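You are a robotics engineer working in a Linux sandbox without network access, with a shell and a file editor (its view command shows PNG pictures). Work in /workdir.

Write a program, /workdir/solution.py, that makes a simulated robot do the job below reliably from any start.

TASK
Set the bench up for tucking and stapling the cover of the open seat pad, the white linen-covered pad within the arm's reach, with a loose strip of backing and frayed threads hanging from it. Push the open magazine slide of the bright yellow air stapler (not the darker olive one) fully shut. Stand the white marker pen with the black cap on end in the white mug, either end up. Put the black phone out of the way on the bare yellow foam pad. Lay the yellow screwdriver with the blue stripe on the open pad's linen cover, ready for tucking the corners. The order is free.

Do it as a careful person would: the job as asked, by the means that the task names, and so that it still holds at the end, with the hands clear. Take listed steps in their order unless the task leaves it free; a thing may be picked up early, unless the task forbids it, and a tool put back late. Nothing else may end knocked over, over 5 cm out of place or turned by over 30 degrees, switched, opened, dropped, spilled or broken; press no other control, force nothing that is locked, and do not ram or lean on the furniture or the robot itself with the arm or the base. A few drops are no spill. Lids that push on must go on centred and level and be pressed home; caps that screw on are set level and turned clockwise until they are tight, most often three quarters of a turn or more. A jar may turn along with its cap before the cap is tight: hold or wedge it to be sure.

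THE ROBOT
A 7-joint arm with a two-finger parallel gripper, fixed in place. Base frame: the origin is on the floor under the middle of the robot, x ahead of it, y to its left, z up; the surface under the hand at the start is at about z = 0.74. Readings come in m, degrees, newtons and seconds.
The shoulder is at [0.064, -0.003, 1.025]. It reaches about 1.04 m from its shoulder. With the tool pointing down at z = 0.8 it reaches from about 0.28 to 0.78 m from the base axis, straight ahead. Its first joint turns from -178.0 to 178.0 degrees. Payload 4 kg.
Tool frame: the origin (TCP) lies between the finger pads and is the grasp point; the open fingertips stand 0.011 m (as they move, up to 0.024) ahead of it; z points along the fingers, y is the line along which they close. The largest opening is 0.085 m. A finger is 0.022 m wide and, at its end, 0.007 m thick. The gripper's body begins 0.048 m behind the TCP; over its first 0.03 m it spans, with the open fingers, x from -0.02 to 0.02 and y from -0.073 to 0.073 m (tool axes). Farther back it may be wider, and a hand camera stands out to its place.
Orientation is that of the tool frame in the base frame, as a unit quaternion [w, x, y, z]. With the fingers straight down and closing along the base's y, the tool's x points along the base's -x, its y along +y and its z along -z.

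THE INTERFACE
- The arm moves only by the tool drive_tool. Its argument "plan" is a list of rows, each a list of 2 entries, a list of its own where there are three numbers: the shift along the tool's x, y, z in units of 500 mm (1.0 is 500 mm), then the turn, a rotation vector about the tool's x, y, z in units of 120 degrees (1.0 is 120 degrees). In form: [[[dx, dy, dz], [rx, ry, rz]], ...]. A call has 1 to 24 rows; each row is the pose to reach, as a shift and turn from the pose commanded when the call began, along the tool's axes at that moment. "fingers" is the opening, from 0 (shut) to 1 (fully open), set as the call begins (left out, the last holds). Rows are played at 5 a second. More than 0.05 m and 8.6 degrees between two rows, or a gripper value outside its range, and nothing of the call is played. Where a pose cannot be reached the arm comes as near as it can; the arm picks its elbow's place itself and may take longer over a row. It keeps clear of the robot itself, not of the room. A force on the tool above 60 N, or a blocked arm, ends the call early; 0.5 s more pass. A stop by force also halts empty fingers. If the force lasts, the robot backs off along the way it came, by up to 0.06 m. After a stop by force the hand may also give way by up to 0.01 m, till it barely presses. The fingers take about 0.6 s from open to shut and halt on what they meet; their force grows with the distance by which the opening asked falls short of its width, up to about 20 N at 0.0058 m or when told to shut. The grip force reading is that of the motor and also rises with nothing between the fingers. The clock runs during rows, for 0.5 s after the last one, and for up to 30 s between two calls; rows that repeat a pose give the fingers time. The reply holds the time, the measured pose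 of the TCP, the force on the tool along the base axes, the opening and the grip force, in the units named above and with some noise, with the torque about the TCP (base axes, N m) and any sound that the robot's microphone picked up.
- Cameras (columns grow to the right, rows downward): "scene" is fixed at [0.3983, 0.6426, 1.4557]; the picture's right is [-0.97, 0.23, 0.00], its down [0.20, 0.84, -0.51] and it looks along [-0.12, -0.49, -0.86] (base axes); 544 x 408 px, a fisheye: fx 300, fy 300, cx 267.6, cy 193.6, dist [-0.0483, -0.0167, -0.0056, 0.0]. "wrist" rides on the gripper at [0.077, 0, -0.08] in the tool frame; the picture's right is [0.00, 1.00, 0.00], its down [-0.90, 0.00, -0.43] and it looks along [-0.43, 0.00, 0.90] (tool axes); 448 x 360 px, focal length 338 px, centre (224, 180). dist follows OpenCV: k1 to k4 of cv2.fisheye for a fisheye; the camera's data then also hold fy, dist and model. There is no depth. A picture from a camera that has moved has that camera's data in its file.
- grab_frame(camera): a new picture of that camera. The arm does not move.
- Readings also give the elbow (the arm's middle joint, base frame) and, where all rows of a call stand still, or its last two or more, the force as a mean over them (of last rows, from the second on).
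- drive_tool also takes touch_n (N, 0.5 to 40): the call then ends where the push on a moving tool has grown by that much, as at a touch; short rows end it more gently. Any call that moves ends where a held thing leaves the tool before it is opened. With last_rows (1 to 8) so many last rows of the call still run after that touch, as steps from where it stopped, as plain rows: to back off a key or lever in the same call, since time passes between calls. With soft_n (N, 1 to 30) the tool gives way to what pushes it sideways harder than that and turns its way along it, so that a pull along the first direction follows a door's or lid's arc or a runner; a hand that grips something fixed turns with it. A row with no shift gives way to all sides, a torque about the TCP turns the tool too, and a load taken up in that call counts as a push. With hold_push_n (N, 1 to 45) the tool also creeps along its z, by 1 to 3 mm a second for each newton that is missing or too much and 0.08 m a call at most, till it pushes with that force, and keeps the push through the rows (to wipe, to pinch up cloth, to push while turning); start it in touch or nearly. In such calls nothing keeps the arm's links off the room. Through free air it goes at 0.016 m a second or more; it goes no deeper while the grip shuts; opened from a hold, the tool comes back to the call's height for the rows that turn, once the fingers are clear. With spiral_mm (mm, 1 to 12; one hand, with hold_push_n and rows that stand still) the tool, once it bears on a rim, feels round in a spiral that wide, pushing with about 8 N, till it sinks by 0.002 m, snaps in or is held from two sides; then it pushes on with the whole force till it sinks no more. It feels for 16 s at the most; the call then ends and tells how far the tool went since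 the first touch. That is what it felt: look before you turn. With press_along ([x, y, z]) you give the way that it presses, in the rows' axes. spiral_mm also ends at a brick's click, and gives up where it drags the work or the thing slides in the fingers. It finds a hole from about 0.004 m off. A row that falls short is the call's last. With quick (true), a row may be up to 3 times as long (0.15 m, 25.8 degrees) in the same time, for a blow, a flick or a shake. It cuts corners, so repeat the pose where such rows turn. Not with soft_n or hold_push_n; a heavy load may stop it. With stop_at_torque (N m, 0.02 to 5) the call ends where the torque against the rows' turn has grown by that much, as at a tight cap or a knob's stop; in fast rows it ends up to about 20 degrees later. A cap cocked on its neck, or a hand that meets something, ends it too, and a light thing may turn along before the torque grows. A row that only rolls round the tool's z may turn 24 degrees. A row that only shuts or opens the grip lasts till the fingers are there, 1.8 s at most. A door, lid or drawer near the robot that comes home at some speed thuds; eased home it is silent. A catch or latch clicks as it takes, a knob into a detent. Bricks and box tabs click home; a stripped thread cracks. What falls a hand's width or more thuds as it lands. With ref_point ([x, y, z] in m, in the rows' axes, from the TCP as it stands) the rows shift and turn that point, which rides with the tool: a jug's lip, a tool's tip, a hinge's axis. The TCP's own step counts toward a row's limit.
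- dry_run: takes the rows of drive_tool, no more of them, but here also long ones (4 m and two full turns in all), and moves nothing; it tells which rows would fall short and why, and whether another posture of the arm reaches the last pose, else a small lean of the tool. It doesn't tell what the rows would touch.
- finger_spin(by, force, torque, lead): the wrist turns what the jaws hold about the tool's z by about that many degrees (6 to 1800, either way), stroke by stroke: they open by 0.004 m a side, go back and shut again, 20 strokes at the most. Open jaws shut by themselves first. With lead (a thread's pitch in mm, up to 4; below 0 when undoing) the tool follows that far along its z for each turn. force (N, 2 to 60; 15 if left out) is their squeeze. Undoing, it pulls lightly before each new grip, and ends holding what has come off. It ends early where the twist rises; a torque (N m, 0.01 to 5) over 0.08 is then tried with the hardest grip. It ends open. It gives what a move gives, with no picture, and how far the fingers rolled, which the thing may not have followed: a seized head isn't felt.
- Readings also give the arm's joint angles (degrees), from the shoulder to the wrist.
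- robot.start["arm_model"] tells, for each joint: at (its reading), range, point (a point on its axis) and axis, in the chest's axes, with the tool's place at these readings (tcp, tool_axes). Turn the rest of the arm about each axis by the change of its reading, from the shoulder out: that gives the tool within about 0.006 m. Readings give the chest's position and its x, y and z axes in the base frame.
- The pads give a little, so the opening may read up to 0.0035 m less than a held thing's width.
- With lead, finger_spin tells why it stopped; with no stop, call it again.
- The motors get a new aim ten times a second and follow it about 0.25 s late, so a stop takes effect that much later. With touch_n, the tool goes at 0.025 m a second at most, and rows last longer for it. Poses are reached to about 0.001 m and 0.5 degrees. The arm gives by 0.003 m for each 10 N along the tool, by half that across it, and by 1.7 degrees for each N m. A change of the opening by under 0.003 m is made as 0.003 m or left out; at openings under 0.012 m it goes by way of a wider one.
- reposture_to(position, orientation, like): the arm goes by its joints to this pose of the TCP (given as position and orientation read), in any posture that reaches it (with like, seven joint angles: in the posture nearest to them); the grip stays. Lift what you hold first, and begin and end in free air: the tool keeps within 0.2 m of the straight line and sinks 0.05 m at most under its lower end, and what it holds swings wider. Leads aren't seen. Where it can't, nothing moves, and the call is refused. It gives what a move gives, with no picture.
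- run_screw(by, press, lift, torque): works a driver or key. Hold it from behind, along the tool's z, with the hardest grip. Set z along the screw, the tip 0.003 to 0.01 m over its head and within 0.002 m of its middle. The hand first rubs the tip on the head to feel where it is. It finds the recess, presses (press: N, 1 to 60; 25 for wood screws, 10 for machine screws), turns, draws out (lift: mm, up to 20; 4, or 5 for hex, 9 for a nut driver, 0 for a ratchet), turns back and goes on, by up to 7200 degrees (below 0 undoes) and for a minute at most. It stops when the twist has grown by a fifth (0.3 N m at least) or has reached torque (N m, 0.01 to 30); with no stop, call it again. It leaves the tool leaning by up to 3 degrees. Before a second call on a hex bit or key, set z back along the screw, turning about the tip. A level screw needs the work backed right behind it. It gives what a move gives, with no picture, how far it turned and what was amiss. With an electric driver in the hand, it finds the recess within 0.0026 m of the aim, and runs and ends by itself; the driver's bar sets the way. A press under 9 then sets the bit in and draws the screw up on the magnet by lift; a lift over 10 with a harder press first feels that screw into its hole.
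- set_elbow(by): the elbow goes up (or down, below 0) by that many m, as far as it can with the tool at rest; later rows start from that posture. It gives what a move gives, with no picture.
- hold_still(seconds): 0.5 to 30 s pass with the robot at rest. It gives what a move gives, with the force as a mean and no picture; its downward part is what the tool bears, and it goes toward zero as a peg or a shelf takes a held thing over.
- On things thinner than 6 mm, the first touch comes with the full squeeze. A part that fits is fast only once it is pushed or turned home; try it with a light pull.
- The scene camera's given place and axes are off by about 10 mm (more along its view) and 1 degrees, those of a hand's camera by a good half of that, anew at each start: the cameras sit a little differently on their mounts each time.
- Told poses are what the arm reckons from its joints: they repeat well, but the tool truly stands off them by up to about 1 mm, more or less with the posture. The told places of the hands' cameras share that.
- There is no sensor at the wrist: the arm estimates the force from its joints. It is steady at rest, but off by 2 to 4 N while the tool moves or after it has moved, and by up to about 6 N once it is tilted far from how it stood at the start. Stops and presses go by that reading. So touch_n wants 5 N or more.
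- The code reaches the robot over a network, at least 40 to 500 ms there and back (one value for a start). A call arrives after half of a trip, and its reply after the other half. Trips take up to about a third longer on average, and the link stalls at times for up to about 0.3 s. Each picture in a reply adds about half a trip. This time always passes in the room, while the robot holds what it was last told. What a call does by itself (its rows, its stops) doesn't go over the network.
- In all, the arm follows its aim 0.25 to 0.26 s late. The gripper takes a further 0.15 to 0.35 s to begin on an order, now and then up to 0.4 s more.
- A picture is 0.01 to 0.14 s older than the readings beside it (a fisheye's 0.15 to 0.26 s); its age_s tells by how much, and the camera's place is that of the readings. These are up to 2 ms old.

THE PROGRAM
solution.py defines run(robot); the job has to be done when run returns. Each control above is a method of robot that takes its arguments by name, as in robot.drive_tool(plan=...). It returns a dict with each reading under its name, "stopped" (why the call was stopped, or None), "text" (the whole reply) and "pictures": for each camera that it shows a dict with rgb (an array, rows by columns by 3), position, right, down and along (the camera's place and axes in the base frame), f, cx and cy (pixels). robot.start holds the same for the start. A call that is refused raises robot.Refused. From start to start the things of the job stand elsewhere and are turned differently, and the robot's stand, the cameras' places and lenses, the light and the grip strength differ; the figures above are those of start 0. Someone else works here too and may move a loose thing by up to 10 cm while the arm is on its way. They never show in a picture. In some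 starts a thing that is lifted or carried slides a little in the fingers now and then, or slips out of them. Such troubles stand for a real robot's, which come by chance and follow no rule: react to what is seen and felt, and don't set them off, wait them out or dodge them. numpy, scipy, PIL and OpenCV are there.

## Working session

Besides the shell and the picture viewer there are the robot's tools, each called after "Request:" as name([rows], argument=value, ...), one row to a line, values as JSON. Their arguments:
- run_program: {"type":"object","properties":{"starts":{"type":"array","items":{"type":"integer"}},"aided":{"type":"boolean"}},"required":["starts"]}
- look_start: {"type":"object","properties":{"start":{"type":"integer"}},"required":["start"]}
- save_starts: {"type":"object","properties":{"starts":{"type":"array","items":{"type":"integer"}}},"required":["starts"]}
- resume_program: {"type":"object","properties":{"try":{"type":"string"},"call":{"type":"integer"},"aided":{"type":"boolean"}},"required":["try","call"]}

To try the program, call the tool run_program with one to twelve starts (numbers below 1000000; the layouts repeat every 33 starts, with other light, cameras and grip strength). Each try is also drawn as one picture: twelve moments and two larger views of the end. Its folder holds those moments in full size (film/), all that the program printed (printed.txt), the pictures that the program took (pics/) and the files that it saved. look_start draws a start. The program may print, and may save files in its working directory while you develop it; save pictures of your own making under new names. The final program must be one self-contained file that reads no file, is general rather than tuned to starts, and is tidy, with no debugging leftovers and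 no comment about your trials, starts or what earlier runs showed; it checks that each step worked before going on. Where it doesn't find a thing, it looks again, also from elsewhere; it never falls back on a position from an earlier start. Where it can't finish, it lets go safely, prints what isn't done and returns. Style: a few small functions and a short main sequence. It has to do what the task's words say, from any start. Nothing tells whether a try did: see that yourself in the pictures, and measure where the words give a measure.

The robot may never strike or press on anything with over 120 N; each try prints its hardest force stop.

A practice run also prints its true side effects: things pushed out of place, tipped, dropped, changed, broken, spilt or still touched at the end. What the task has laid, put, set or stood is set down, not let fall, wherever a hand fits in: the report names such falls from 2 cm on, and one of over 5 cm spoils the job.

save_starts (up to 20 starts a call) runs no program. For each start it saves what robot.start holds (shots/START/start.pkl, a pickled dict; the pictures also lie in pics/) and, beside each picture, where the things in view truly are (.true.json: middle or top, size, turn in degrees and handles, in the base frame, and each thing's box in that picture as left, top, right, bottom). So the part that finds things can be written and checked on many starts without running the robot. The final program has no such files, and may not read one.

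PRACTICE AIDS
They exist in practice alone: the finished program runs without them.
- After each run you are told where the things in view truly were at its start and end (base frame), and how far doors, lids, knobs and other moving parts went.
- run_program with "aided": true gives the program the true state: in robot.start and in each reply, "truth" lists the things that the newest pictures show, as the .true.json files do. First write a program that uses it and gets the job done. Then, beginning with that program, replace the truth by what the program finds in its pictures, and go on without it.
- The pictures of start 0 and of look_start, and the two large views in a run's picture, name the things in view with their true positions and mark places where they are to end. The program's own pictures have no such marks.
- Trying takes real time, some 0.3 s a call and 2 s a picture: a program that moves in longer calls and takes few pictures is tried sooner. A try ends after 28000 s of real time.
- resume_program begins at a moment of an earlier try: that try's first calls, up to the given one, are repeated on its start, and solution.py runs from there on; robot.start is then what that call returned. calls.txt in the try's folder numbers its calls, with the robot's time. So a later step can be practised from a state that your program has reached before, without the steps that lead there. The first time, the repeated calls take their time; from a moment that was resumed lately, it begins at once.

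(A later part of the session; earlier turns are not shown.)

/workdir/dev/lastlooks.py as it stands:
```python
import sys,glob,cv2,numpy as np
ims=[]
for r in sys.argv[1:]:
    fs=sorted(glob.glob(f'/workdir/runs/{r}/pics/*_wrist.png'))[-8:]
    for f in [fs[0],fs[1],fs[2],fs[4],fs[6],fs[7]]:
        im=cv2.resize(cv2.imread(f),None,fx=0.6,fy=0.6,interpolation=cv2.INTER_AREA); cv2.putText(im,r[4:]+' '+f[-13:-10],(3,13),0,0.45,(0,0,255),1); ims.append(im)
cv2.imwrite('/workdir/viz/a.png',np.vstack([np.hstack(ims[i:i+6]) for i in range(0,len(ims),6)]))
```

View /workdir/viz/a.png

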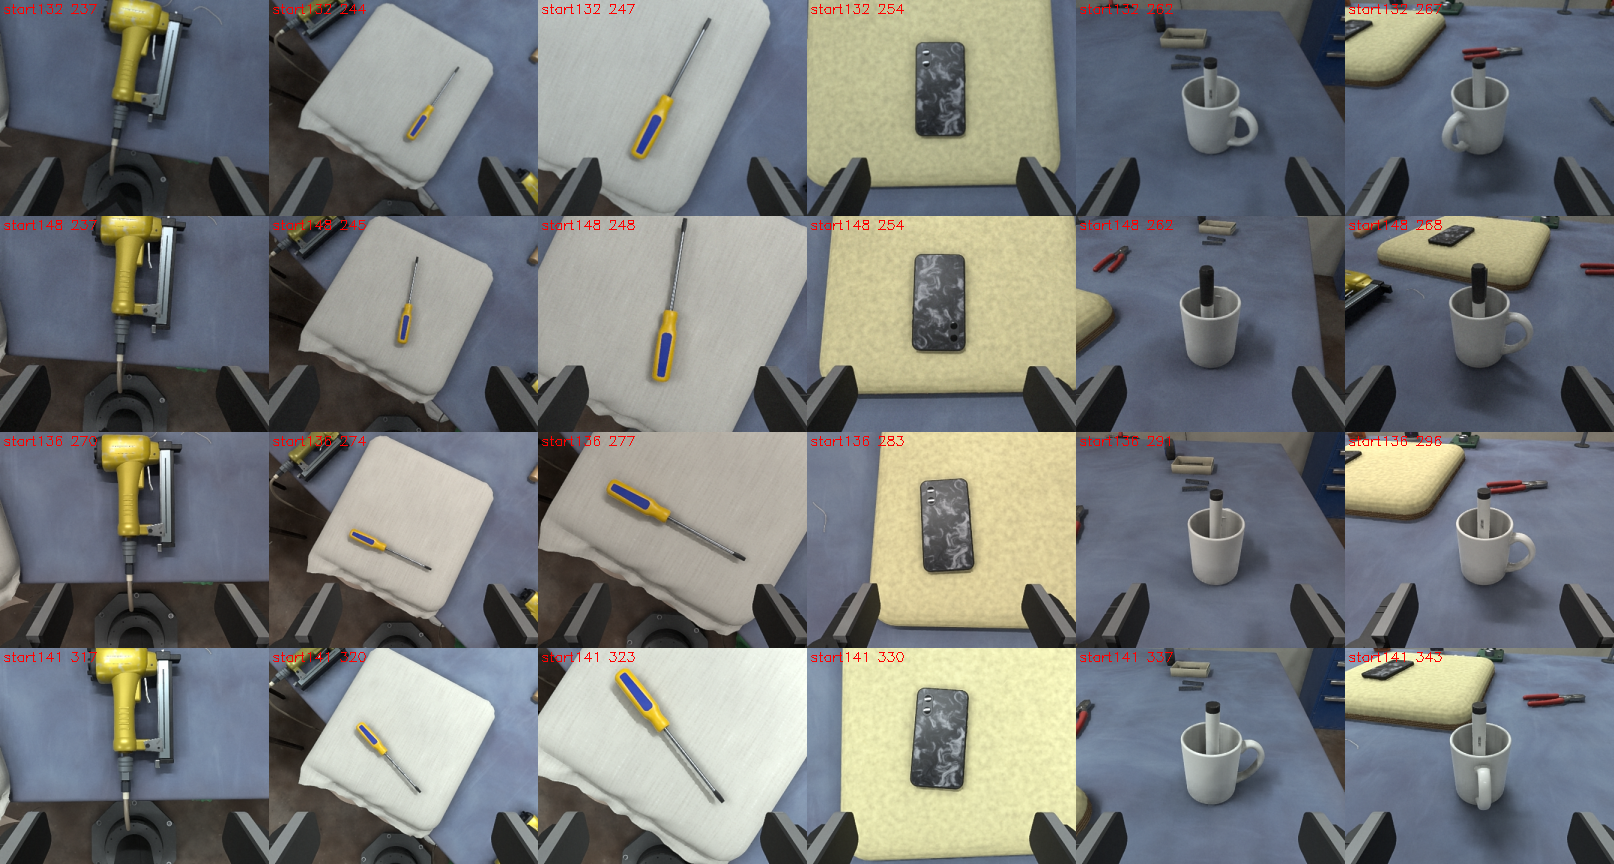

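Request:
run_program(starts=[150,151,152,153,154,155,156,157,158,159,160,161])

```text
start 150: the program ran to its end; ended at 516 s after 226 calls; force stops 0; side effects: none; picture: runs/032_start150/film.png
truly, at the start (base frame, m): yellow air stapler magazine slide middle [0.322, 0.297, 0.762], slid to 0.08 (shut 0.0, open 0.11); mobile phone middle [0.467, 0.219, 0.745], turned 146.0 degrees; foam of the bare seat pad top [0.764, 0.622, 0.796], turned -49.0 degrees; marker pen middle [0.693, -0.017, 0.749], turned -16.0 degrees; mug middle [0.743, 0.124, 0.787], turned -115.0 degrees; blue-striped screwdriver middle [0.42, 0.528, 0.755], turned -45.0 degrees; linen cover middle [-0.022, 0.754, 0.778], its own corners [[-0.335, 0.604, 0.743], [0.074, 0.461, 0.751], [0.269, 0.859, 0.742], [-0.108, 1.051, 0.742]], 83% lying open; yellow air stapler hose coupler middle [0.254, 0.339, 0.762], turned -45.0 degrees; yellow air stapler middle [0.356, 0.414, 0.762], turned -45.0 degrees; yellow air stapler trigger middle [0.391, 0.419, 0.762], turned to -0.0 degrees (shut 0.0, open 14.0)
truly, at the end (base frame, m): mobile phone middle [0.714, 0.567, 0.801], turned -50.0 degrees; foam of the bare seat pad top [0.764, 0.622, 0.796], turned -49.0 degrees; marker pen middle [0.748, 0.142, 0.814], turned 35.0 degrees; mug middle [0.743, 0.124, 0.787], turned -115.0 degrees; linen cover middle [-0.022, 0.754, 0.778], its own corners [[-0.337, 0.603, 0.747], [0.074, 0.461, 0.75], [0.269, 0.859, 0.742], [-0.108, 1.051, 0.742]], 83% lying open; staple strip middle [1.018, -0.028, 0.745], turned -33.0 degrees
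truly, parts that move: yellow air stapler magazine slide slides from 0 (shut) to 110 (open) mm: 80 at the start, -0 to 80 on the way, -0 at the end; yellow air stapler trigger turns from 0 (shut) to 14 (open) degrees: -0 at the start, -0 to -0 on the way, -0 at the end
Done: shut the stapler's magazine.
Done: lay the screwdriver on the linen pad.
Done: put the phone on the foam pad.
Done: stand the marker in the mug.

start 151: the program ran to its end; ended at 504 s after 220 calls; force stops 0; side effects: none; picture: runs/032_start151/film.png
truly, at the start (base frame, m): yellow air stapler magazine slide middle [0.488, 0.032, 0.762], slid to 0.08 (shut 0.0, open 0.11); mobile phone middle [0.555, -0.132, 0.745], turned 78.0 degrees; foam of the bare seat pad top [1.03, -0.05, 0.796], turned -94.0 degrees; marker pen middle [0.52, -0.22, 0.749], turned 0.0 degrees; mug middle [0.541, -0.341, 0.787], turned -65.0 degrees; blue-striped screwdriver middle [0.736, 0.16, 0.755], turned -92.0 degrees; linen cover middle [0.567, 0.599, 0.778], its own corners [[0.24, 0.714, 0.743], [0.428, 0.323, 0.751], [0.848, 0.467, 0.742], [0.717, 0.869, 0.742]], 83% lying open; yellow air stapler hose coupler middle [0.469, 0.11, 0.762], turned -90.0 degrees; backing strip middle [0.338, 0.524, 0.718], its own corners [[0.257, 0.69, 0.681], [0.37, 0.342, 0.681], [0.418, 0.358, 0.753], [0.305, 0.706, 0.753]], 60% lying open
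truly, at the end (base frame, m): yellow air stapler magazine slide middle [0.568, 0.032, 0.762], slid to -0.0 (shut 0.0, open 0.11); mobile phone middle [0.944, -0.044, 0.801], turned 90.0 degrees; foam of the bare seat pad top [1.03, -0.05, 0.796], turned -94.0 degrees; marker pen middle [0.536, -0.322, 0.814], turned -96.0 degrees; mug middle [0.542, -0.341, 0.787], turned -65.0 degrees; blue-striped screwdriver middle [0.464, 0.56, 0.811], turned -70.0 degrees; linen cover middle [0.567, 0.599, 0.778], its own corners [[0.24, 0.714, 0.744], [0.428, 0.323, 0.75], [0.848, 0.467, 0.742], [0.717, 0.869, 0.742]], 83% lying open
truly, parts that move: yellow air stapler magazine slide slides from 0 (shut) to 110 (open) mm: 80 at the start, -0 to 80 on the way, -0 at the end; yellow air stapler trigger turns from 0 (shut) to 14 (open) degrees: -0 at the start, -0 to -0 on the way, -0 at the end; olive air stapler magazine slide slides from 0 (shut) to 110 (open) mm: 0 at the start, 0 to 0 on the way, 0 at the end; olive air stapler trigger turns from 0 (shut) to 14 (open) degrees: -0 at the start, -0 to -0 on the way, -0 at the end
Done: shut the stapler's magazine.
Done: lay the screwdriver on the linen pad.
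Done: put the phone on the foam pad.
Done: stand the marker in the mug.

start 152: the program ran to its end; ended at 747 s after 339 calls; force stops 0; side effects: none; picture: runs/032_start152/film.png
truly, at the start (base frame, m): yellow air stapler magazine slide middle [0.464, 0.155, 0.762], slid to 0.08 (shut 0.0, open 0.11); mobile phone middle [0.583, 0.028, 0.745], turned -24.0 degrees; foam of the bare seat pad top [0.905, 0.481, 0.796], turned -49.0 degrees; marker pen middle [0.689, -0.074, 0.749], turned -13.0 degrees; mug middle [0.926, -0.046, 0.787], turned 40.0 degrees; blue-striped screwdriver middle [0.331, 0.33, 0.755], turned -136.0 degrees; linen cover middle [0.119, 0.612, 0.778], its own corners [[-0.194, 0.463, 0.743], [0.216, 0.319, 0.751], [0.411, 0.718, 0.742], [0.034, 0.91, 0.742]], 83% lying open
truly, at the end (base frame, m): yellow air stapler magazine slide middle [0.52, 0.212, 0.762], slid to 0.0001 (shut 0.0, open 0.11); mobile phone middle [0.784, 0.508, 0.801], turned -50.0 degrees; foam of the bare seat pad top [0.905, 0.481, 0.796], turned -49.0 degrees; marker pen middle [0.911, -0.057, 0.814], turned -50.0 degrees; mug middle [0.926, -0.046, 0.787], turned 40.0 degrees; blue-striped screwdriver middle [0.216, 0.569, 0.812], turned -110.0 degrees; linen cover middle [0.119, 0.612, 0.778], its own corners [[-0.196, 0.462, 0.747], [0.216, 0.319, 0.751], [0.411, 0.718, 0.742], [0.034, 0.91, 0.742]], 83% lying open
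truly, parts that move: yellow air stapler magazine slide slides from 0 (shut) to 110 (open) mm: 80 at the start, 0.1 to 80 on the way, 0.1 at the end; yellow air stapler trigger turns from 0 (shut) to 14 (open) degrees: -0 at the start, -0 to -0 on the way, -0 at the end; olive air stapler magazine slide slides from 0 (shut) to 110 (open) mm: 0 at the start, 0 to 0 on the way, 0 at the end
While trying to stand the marker in the mug: the thing slipped out of the fingers.
While trying to stand the marker in the mug: the thing slipped out of the fingers.
Done: shut the stapler's magazine.
Done: lay the screwdriver on the linen pad.
Done: put the phone on the foam pad.
Done: stand the marker in the mug.

start 153: the program ran to its end; ended at 435 s after 217 calls; force stops 0; side effects: none; picture: runs/032_start153/film.png
truly, at the start (base frame, m): yellow air stapler magazine slide middle [0.438, -0.068, 0.762], slid to 0.08 (shut 0.0, open 0.11); mobile phone middle [0.552, -0.197, 0.745], turned -110.0 degrees; foam of the bare seat pad top [0.98, -0.15, 0.796], turned -94.0 degrees; marker pen middle [0.51, -0.446, 0.749], turned -154.0 degrees; mug middle [0.579, -0.336, 0.787], turned -169.0 degrees; blue-striped screwdriver middle [0.475, 0.129, 0.755], turned -175.0 degrees; linen cover middle [0.517, 0.499, 0.778], its own corners [[0.19, 0.614, 0.743], [0.378, 0.223, 0.751], [0.798, 0.367, 0.742], [0.667, 0.77, 0.742]], 83% lying open
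truly, at the end (base frame, m): yellow air stapler magazine slide middle [0.518, -0.068, 0.762], slid to 0.0001 (shut 0.0, open 0.11); mobile phone middle [0.908, -0.1, 0.801], turned -100.0 degrees; foam of the bare seat pad top [0.98, -0.15, 0.796], turned -94.0 degrees; marker pen middle [0.598, -0.333, 0.814], turned 45.0 degrees; mug middle [0.579, -0.336, 0.787], turned -169.0 degrees; blue-striped screwdriver middle [0.448, 0.476, 0.813], turned -90.0 degrees; linen cover middle [0.517, 0.499, 0.778], its own corners [[0.188, 0.615, 0.747], [0.378, 0.223, 0.751], [0.798, 0.367, 0.742], [0.667, 0.77, 0.742]], 83% lying open; loose thread middle [0.667, -0.126, 0.741]
truly, parts that move: yellow air stapler magazine slide slides from 0 (shut) to 110 (open) mm: 80 at the start, 0.1 to 80 on the way, 0.1 at the end; yellow air stapler trigger turns from 0 (shut) to 14 (open) degrees: -0 at the start, -0 to -0 on the way, -0 at the end; olive air stapler magazine slide slides from 0 (shut) to 110 (open) mm: 0 at the start, 0 to 0 on the way, 0 at the end
Done: shut the stapler's magazine.
Done: lay the screwdriver on the linen pad.
Done: put the phone on the foam pad.
Done: stand the marker in the mug.

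start 154: the program ran to its end; ended at 461 s after 220 calls; force stops 0; side effects: none; picture: runs/032_start154/film.png
truly, at the start (base frame, m): yellow air stapler magazine slide middle [0.488, -0.018, 0.762], slid to 0.08 (shut 0.0, open 0.11); mobile phone middle [0.517, -0.147, 0.745], turned 104.0 degrees; foam of the bare seat pad top [1.03, -0.1, 0.796], turned -94.0 degrees; marker pen middle [0.602, -0.264, 0.749], turned 30.0 degrees; mug middle [0.619, -0.401, 0.787], turned -83.0 degrees; blue-striped screwdriver middle [0.828, 0.208, 0.755], turned 0.0 degrees; linen cover middle [0.567, 0.549, 0.778], its own corners [[0.24, 0.664, 0.743], [0.428, 0.273, 0.751], [0.848, 0.417, 0.742], [0.717, 0.819, 0.742]], 83% lying open; yellow air stapler hose coupler middle [0.469, 0.06, 0.762], turned -90.0 degrees
truly, at the end (base frame, m): yellow air stapler magazine slide middle [0.568, -0.018, 0.762], slid to -0.0 (shut 0.0, open 0.11); mobile phone middle [0.921, -0.088, 0.801], turned -100.0 degrees; foam of the bare seat pad top [1.03, -0.1, 0.796], turned -94.0 degrees; marker pen middle [0.617, -0.383, 0.814], turned -116.0 degrees; mug middle [0.619, -0.401, 0.787], turned -83.0 degrees; blue-striped screwdriver middle [0.571, 0.574, 0.813], turned 40.0 degrees; linen cover middle [0.567, 0.549, 0.778], its own corners [[0.238, 0.665, 0.747], [0.428, 0.273, 0.751], [0.848, 0.417, 0.742], [0.717, 0.819, 0.742]], 83% lying open
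truly, parts that move: yellow air stapler magazine slide slides from 0 (shut) to 110 (open) mm: 80 at the start, -0 to 80 on the way, -0 at the end; yellow air stapler trigger turns from 0 (shut) to 14 (open) degrees: -0 at the start, -0 to -0 on the way, -0 at the end; olive air stapler magazine slide slides from 0 (shut) to 110 (open) mm: 0 at the start, 0 to 0 on the way, 0 at the end; olive air stapler trigger turns from 0 (shut) to 14 (open) degrees: -0 at the start, -0 to -0 on the way, -0 at the end
Done: shut the stapler's magazine.
Done: lay the screwdriver on the linen pad.
Done: put the phone on the foam pad.
Done: stand the marker in the mug.

start 155: the program ran to its end; ended at 543 s after 217 calls; force stops 0; side effects: none; picture: runs/032_start155/film.png
truly, at the start (base frame, m): yellow air stapler magazine slide middle [0.488, -0.068, 0.762], slid to 0.08 (shut 0.0, open 0.11); mobile phone middle [0.643, -0.224, 0.745], turned 95.0 degrees; foam of the bare seat pad top [1.03, -0.15, 0.796], turned -94.0 degrees; marker pen middle [0.519, -0.48, 0.749], turned -155.0 degrees; mug middle [0.674, -0.511, 0.787], turned -48.0 degrees; blue-striped screwdriver middle [0.536, 0.146, 0.755], turned 177.0 degrees; linen cover middle [0.567, 0.499, 0.778], its own corners [[0.24, 0.614, 0.743], [0.428, 0.223, 0.751], [0.848, 0.367, 0.742], [0.717, 0.769, 0.742]], 83% lying open
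truly, at the end (base frame, m): yellow air stapler magazine slide middle [0.568, -0.068, 0.762], slid to -0.0 (shut 0.0, open 0.11); mobile phone middle [0.984, -0.084, 0.801], turned 80.0 degrees; foam of the bare seat pad top [1.03, -0.15, 0.796], turned -94.0 degrees; marker pen middle [0.661, -0.498, 0.814], turned -87.0 degrees; mug middle [0.674, -0.511, 0.787], turned -48.0 degrees; blue-striped screwdriver middle [0.466, 0.465, 0.811], turned -80.0 degrees; linen cover middle [0.567, 0.499, 0.778], its own corners [[0.238, 0.615, 0.747], [0.428, 0.223, 0.751], [0.848, 0.367, 0.742], [0.717, 0.769, 0.742]], 83% lying open
truly, parts that move: yellow air stapler magazine slide slides from 0 (shut) to 110 (open) mm: 80 at the start, -0 to 80 on the way, -0 at the end; yellow air stapler trigger turns from 0 (shut) to 14 (open) degrees: -0 at the start, -0 to -0 on the way, -0 at the end; olive air stapler magazine slide slides from 0 (shut) to 110 (open) mm: 0 at the start, 0 to 0 on the way, 0 at the end; olive air stapler trigger turns from 0 (shut) to 14 (open) degrees: -0 at the start, -0 to -0 on the way, -0 at the end
Done: shut the stapler's magazine.
Done: lay the screwdriver on the linen pad.
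Done: put the phone on the foam pad.
Done: stand the marker in the mug.

start 156: the program ran to its end; ended at 475 s after 231 calls; force stops 0; side effects: none; picture: runs/032_start156/film.png
truly, at the start (base frame, m): yellow air stapler magazine slide middle [0.393, 0.297, 0.762], slid to 0.08 (shut 0.0, open 0.11); mobile phone middle [0.537, 0.24, 0.745], turned -45.0 degrees; foam of the bare seat pad top [0.834, 0.622, 0.796], turned -49.0 degrees; marker pen middle [0.663, 0.189, 0.749], turned -39.0 degrees; mug middle [0.603, 0.089, 0.787], turned -157.0 degrees; blue-striped screwdriver middle [0.499, 0.558, 0.755], turned -49.0 degrees; linen cover middle [0.049, 0.754, 0.778], its own corners [[-0.265, 0.604, 0.743], [0.145, 0.461, 0.751], [0.34, 0.859, 0.742], [-0.037, 1.051, 0.742]], 83% lying open
truly, at the end (base frame, m): yellow air stapler magazine slide middle [0.45, 0.353, 0.762], slid to -0.0 (shut 0.0, open 0.11); mobile phone middle [0.739, 0.582, 0.801], turned -50.0 degrees; foam of the bare seat pad top [0.834, 0.622, 0.796], turned -49.0 degrees; marker pen middle [0.618, 0.098, 0.814], turned -64.0 degrees; mug middle [0.603, 0.089, 0.787], turned -157.0 degrees; blue-striped screwdriver middle [0.019, 0.683, 0.812], turned -10.0 degrees; linen cover middle [0.048, 0.754, 0.778], its own corners [[-0.266, 0.603, 0.747], [0.145, 0.461, 0.75], [0.34, 0.859, 0.742], [-0.037, 1.051, 0.742]], 83% lying open
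truly, parts that move: yellow air stapler magazine slide slides from 0 (shut) to 110 (open) mm: 80 at the start, -0 to 80 on the way, -0 at the end; yellow air stapler trigger turns from 0 (shut) to 14 (open) degrees: -0 at the start, -0 to -0 on the way, -0 at the end; olive air stapler magazine slide slides from 0 (shut) to 110 (open) mm: 0 at the start, 0 to 0 on the way, 0 at the end
Done: shut the stapler's magazine.
Done: lay the screwdriver on the linen pad.
Done: put the phone on the foam pad.
Done: stand the marker in the mug.

start 157: the program ran to its end; ended at 581 s after 269 calls; force stops 0; side effects: none; picture: runs/032_start157/film.png
truly, at the start (base frame, m): yellow air stapler magazine slide middle [0.393, 0.297, 0.762], slid to 0.08 (shut 0.0, open 0.11); mobile phone middle [0.556, 0.284, 0.745], turned 143.0 degrees; foam of the bare seat pad top [0.834, 0.623, 0.796], turned -49.0 degrees; marker pen middle [0.706, 0.188, 0.749], turned 4.0 degrees; mug middle [0.78, 0.036, 0.787], turned -84.0 degrees; blue-striped screwdriver middle [0.491, 0.528, 0.755], turned -45.0 degrees; linen cover middle [0.048, 0.754, 0.778], its own corners [[-0.265, 0.604, 0.743], [0.145, 0.461, 0.751], [0.34, 0.859, 0.742], [-0.037, 1.051, 0.742]], 83% lying open; yellow air stapler hose coupler middle [0.325, 0.339, 0.762], turned -45.0 degrees
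truly, at the end (base frame, m): yellow air stapler magazine slide middle [0.45, 0.353, 0.762], slid to -0.0 (shut 0.0, open 0.11); mobile phone middle [0.759, 0.595, 0.801], turned 130.0 degrees; foam of the bare seat pad top [0.834, 0.623, 0.796], turned -49.0 degrees; marker pen middle [0.778, 0.056, 0.814], turned -46.0 degrees; mug middle [0.78, 0.036, 0.787], turned -84.0 degrees; blue-striped screwdriver middle [0.153, 0.716, 0.811], turned 61.0 degrees; linen cover middle [0.048, 0.754, 0.778], its own corners [[-0.267, 0.603, 0.748], [0.145, 0.461, 0.75], [0.34, 0.859, 0.742], [-0.037, 1.051, 0.742]], 83% lying open
truly, parts that move: yellow air stapler magazine slide slides from 0 (shut) to 110 (open) mm: 80 at the start, 0 to 80 on the way, -0 at the end; yellow air stapler trigger turns from 0 (shut) to 14 (open) degrees: -0 at the start, -0 to -0 on the way, -0 at the end
While trying to put the phone on the foam pad: the thing slipped out of the fingers.
Done: shut the stapler's magazine.
Done: lay the screwdriver on the linen pad.
Done: put the phone on the foam pad.
Done: stand the marker in the mug.

start 158: the program ran to its end; ended at 617 s after 271 calls; force stops 0; side effects: none; picture: runs/032_start158/film.png
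truly, at the start (base frame, m): yellow air stapler magazine slide middle [0.367, -0.322, 0.762], slid to 0.08 (shut 0.0, open 0.11); mobile phone middle [0.3, -0.491, 0.745], turned -152.0 degrees; foam of the bare seat pad top [0.693, -0.764, 0.796], turned -139.0 degrees; marker pen middle [0.272, -0.643, 0.749], turned 128.0 degrees; mug middle [0.105, -0.758, 0.787], turned -71.0 degrees; blue-striped screwdriver middle [0.614, -0.276, 0.755], turned 138.0 degrees; linen cover middle [0.824, 0.022, 0.778], its own corners [[0.675, 0.335, 0.743], [0.531, -0.074, 0.751], [0.93, -0.269, 0.742], [1.122, 0.108, 0.742]], 83% lying open; yellow air stapler hose coupler middle [0.41, -0.254, 0.762], turned -135.0 degrees; yellow air stapler trigger middle [0.49, -0.39, 0.762], turned to -0.0 degrees (shut 0.0, open 14.0); yellow air stapler middle [0.485, -0.356, 0.762], turned -135.0 degrees; loose thread middle [0.489, -0.525, 0.741]
truly, at the end (base frame, m): yellow air stapler magazine slide middle [0.424, -0.379, 0.762], slid to -0.0 (shut 0.0, open 0.11); mobile phone middle [0.648, -0.672, 0.801], turned -140.0 degrees; foam of the bare seat pad top [0.693, -0.764, 0.796], turned -139.0 degrees; marker pen middle [0.1, -0.739, 0.814], turned -106.0 degrees; mug middle [0.105, -0.758, 0.787], turned -71.0 degrees; blue-striped screwdriver middle [0.736, 0.064, 0.812], turned 70.0 degrees; linen cover middle [0.824, 0.022, 0.778], its own corners [[0.677, 0.332, 0.737], [0.531, -0.074, 0.751], [0.93, -0.269, 0.742], [1.122, 0.108, 0.742]], 83% lying open
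truly, parts that move: yellow air stapler magazine slide slides from 0 (shut) to 110 (open) mm: 80 at the start, -0 to 80 on the way, -0 at the end; yellow air stapler trigger turns from 0 (shut) to 14 (open) degrees: -0 at the start, -0 to -0 on the way, -0 at the end; olive air stapler magazine slide slides from 0 (shut) to 110 (open) mm: 0 at the start, 0 to 0 on the way, 0 at the end
While trying to stand the marker in the mug: the thing slipped out of the fingers.
Done: shut the stapler's magazine.
Done: lay the screwdriver on the linen pad.
Done: put the phone on the foam pad.
Done: stand the marker in the mug.

start 159: the program ran to its end; ended at 527 s after 286 calls; force stops 0; side effects: none; picture: runs/032_start159/film.png
truly, at the start (base frame, m): yellow air stapler magazine slide middle [0.464, 0.155, 0.762], slid to 0.08 (shut 0.0, open 0.11); mobile phone middle [0.653, 0.096, 0.745], turned 142.0 degrees; foam of the bare seat pad top [0.905, 0.481, 0.796], turned -49.0 degrees; marker pen middle [0.836, -0.13, 0.749], turned -165.0 degrees; mug middle [0.824, 0.072, 0.787], turned 80.0 degrees; blue-striped screwdriver middle [0.534, 0.547, 0.755], turned 57.0 degrees; linen cover middle [0.119, 0.612, 0.778], its own corners [[-0.194, 0.463, 0.743], [0.216, 0.319, 0.751], [0.41, 0.718, 0.742], [0.033, 0.91, 0.742]], 83% lying open; backing strip middle [0.01, 0.398, 0.718], its own corners [[-0.165, 0.457, 0.681], [0.161, 0.292, 0.681], [0.184, 0.336, 0.753], [-0.142, 0.502, 0.753]], 60% lying open; yellow air stapler hose coupler middle [0.395, 0.198, 0.762], turned -45.0 degrees
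truly, at the end (base frame, m): yellow air stapler magazine slide middle [0.52, 0.212, 0.762], slid to 0.0 (shut 0.0, open 0.11); mobile phone middle [0.838, 0.479, 0.802], turned 120.0 degrees; foam of the bare seat pad top [0.905, 0.481, 0.796], turned -49.0 degrees; marker pen middle [0.818, 0.053, 0.814], turned -35.0 degrees; mug middle [0.824, 0.072, 0.787], turned 80.0 degrees; blue-striped screwdriver middle [0.125, 0.623, 0.813], turned 100.0 degrees; linen cover middle [0.119, 0.612, 0.778], its own corners [[-0.196, 0.462, 0.747], [0.215, 0.319, 0.751], [0.41, 0.718, 0.742], [0.033, 0.91, 0.742]], 83% lying open
truly, parts that move: yellow air stapler magazine slide slides from 0 (shut) to 110 (open) mm: 80 at the start, 0 to 80 on the way, 0 at the end; yellow air stapler trigger turns from 0 (shut) to 14 (open) degrees: -0 at the start, -0 to -0 on the way, -0 at the end
Done: shut the stapler's magazine.
Done: lay the screwdriver on the linen pad.
Done: put the phone on the foam pad.
Done: stand the marker in the mug.

start 160: the program ran to its end; ended at 512 s after 222 calls; force stops 0; side effects: none; picture: runs/032_start160/film.png
truly, at the start (base frame, m): yellow air stapler magazine slide middle [0.488, 0.132, 0.762], slid to 0.08 (shut 0.0, open 0.11); mobile phone middle [0.55, -0.01, 0.745], turned -90.0 degrees; foam of the bare seat pad top [1.03, 0.05, 0.796], turned -94.0 degrees; marker pen middle [0.487, -0.315, 0.749], turned 107.0 degrees; mug middle [0.536, -0.14, 0.787], turned -140.0 degrees; blue-striped screwdriver middle [0.642, 0.322, 0.755], turned -174.0 degrees; linen cover middle [0.567, 0.699, 0.778], its own corners [[0.24, 0.814, 0.743], [0.428, 0.423, 0.751], [0.848, 0.567, 0.742], [0.717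, 0.969, 0.742]], 83% lying open
truly, at the end (base frame, m): yellow air stapler magazine slide middle [0.568, 0.132, 0.762], slid to -0.0 (shut 0.0, open 0.11); mobile phone middle [0.927, -0.046, 0.8], turned -90.0 degrees; foam of the bare seat pad top [1.03, 0.05, 0.796], turned -94.0 degrees; marker pen middle [0.548, -0.129, 0.814], turned 34.0 degrees; mug middle [0.536, -0.14, 0.787], turned -140.0 degrees; blue-striped screwdriver middle [0.463, 0.632, 0.811], turned -79.0 degrees; linen cover middle [0.567, 0.699, 0.778], its own corners [[0.238, 0.815, 0.747], [0.428, 0.423, 0.75], [0.848, 0.567, 0.742], [0.717, 0.969, 0.742]], 83% lying open
truly, parts that move: yellow air stapler magazine slide slides from 0 (shut) to 110 (open) mm: 80 at the start, -0 to 80 on the way, -0 at the end; yellow air stapler trigger turns from 0 (shut) to 14 (open) degrees: -0 at the start, -0 to -0 on the way, -0 at the end; olive air stapler magazine slide slides from 0 (shut) to 110 (open) mm: 0 at the start, 0 to 0 on the way, 0 at the end; olive air stapler trigger turns from 0 (shut) to 14 (open) degrees: -0 at the start, -0 to -0 on the way, -0 at the end
Done: shut the stapler's magazine.
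Done: lay the screwdriver on the linen pad.
Done: put the phone on the foam pad.
Done: stand the marker in the mug.

start 161: the program ran to its end; ended at 599 s after 240 calls; force stops 0; side effects: none; picture: runs/032_start161/film.png
truly, at the start (base frame, m): yellow air stapler magazine slide middle [0.488, 0.032, 0.762], slid to 0.08 (shut 0.0, open 0.11); mobile phone middle [0.499, -0.14, 0.745], turned -93.0 degrees; foam of the bare seat pad top [1.03, -0.05, 0.796], turned -94.0 degrees; marker pen middle [0.662, -0.268, 0.749], turned 153.0 degrees; mug middle [0.648, -0.427, 0.787], turned 94.0 degrees; blue-striped screwdriver middle [0.736, 0.251, 0.755], turned -1.0 degrees; linen cover middle [0.567, 0.599, 0.778], its own corners [[0.24, 0.714, 0.743], [0.428, 0.323, 0.751], [0.848, 0.467, 0.742], [0.717, 0.869, 0.742]], 83% lying open; yellow air stapler hose coupler middle [0.469, 0.11, 0.762], turned -90.0 degrees; yellow air stapler middle [0.595, 0.091, 0.762], turned -90.0 degrees; yellow air stapler trigger middle [0.623, 0.07, 0.762], turned to -0.0 degrees (shut 0.0, open 14.0)
truly, at the end (base frame, m): yellow air stapler magazine slide middle [0.568, 0.032, 0.762], slid to -0.0 (shut 0.0, open 0.11); mobile phone middle [0.921, -0.048, 0.801], turned -90.0 degrees; foam of the bare seat pad top [1.03, -0.05, 0.796], turned -94.0 degrees; marker pen middle [0.648, -0.442, 0.814], turned -67.0 degrees; mug middle [0.648, -0.427, 0.787], turned 94.0 degrees; blue-striped screwdriver middle [0.465, 0.564, 0.811], turned 111.0 degrees; linen cover middle [0.567, 0.599, 0.778], its own corners [[0.238, 0.715, 0.747], [0.428, 0.323, 0.751], [0.848, 0.467, 0.742], [0.717, 0.869, 0.742]], 83% lying open; staple strip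 middle [0.75, -0.69, 0.745], turned -78.0 degrees
truly, parts that move: yellow air stapler magazine slide slides from 0 (shut) to 110 (open) mm: 80 at the start, -0 to 80 on the way, -0 at the end; yellow air stapler trigger turns from 0 (shut) to 14 (open) degrees: -0 at the start, -0 to -0 on the way, -0 at the end; olive air stapler magazine slide slides from 0 (shut) to 110 (open) mm: 0 at the start, 0 to 0 on the way, 0 at the end
While trying to put the phone on the foam pad: the phone has moved.
Done: shut the stapler's magazine.
Done: lay the screwdriver on the linen pad.
Done: put the phone on the foam pad.
Done: stand the marker in the mug.
```

```bash
cd /workdir; python3 dev/lastlooks.py 032_start150 032_start152 032_start157 032_start158 032_start159; awk '{print $4}' runs/032_start159/calls.txt | sort | uniq -c; awk '{print $4}' runs/032_start160/calls.txt | sort | uniq -c
```

```text
    105 drive_tool
     14 dry_run
     51 grab_frame
     51 hold_still
     44 reposture_to
     89 drive_tool
      4 dry_run
     43 grab_frame
     43 hold_still
     40 reposture_to
```

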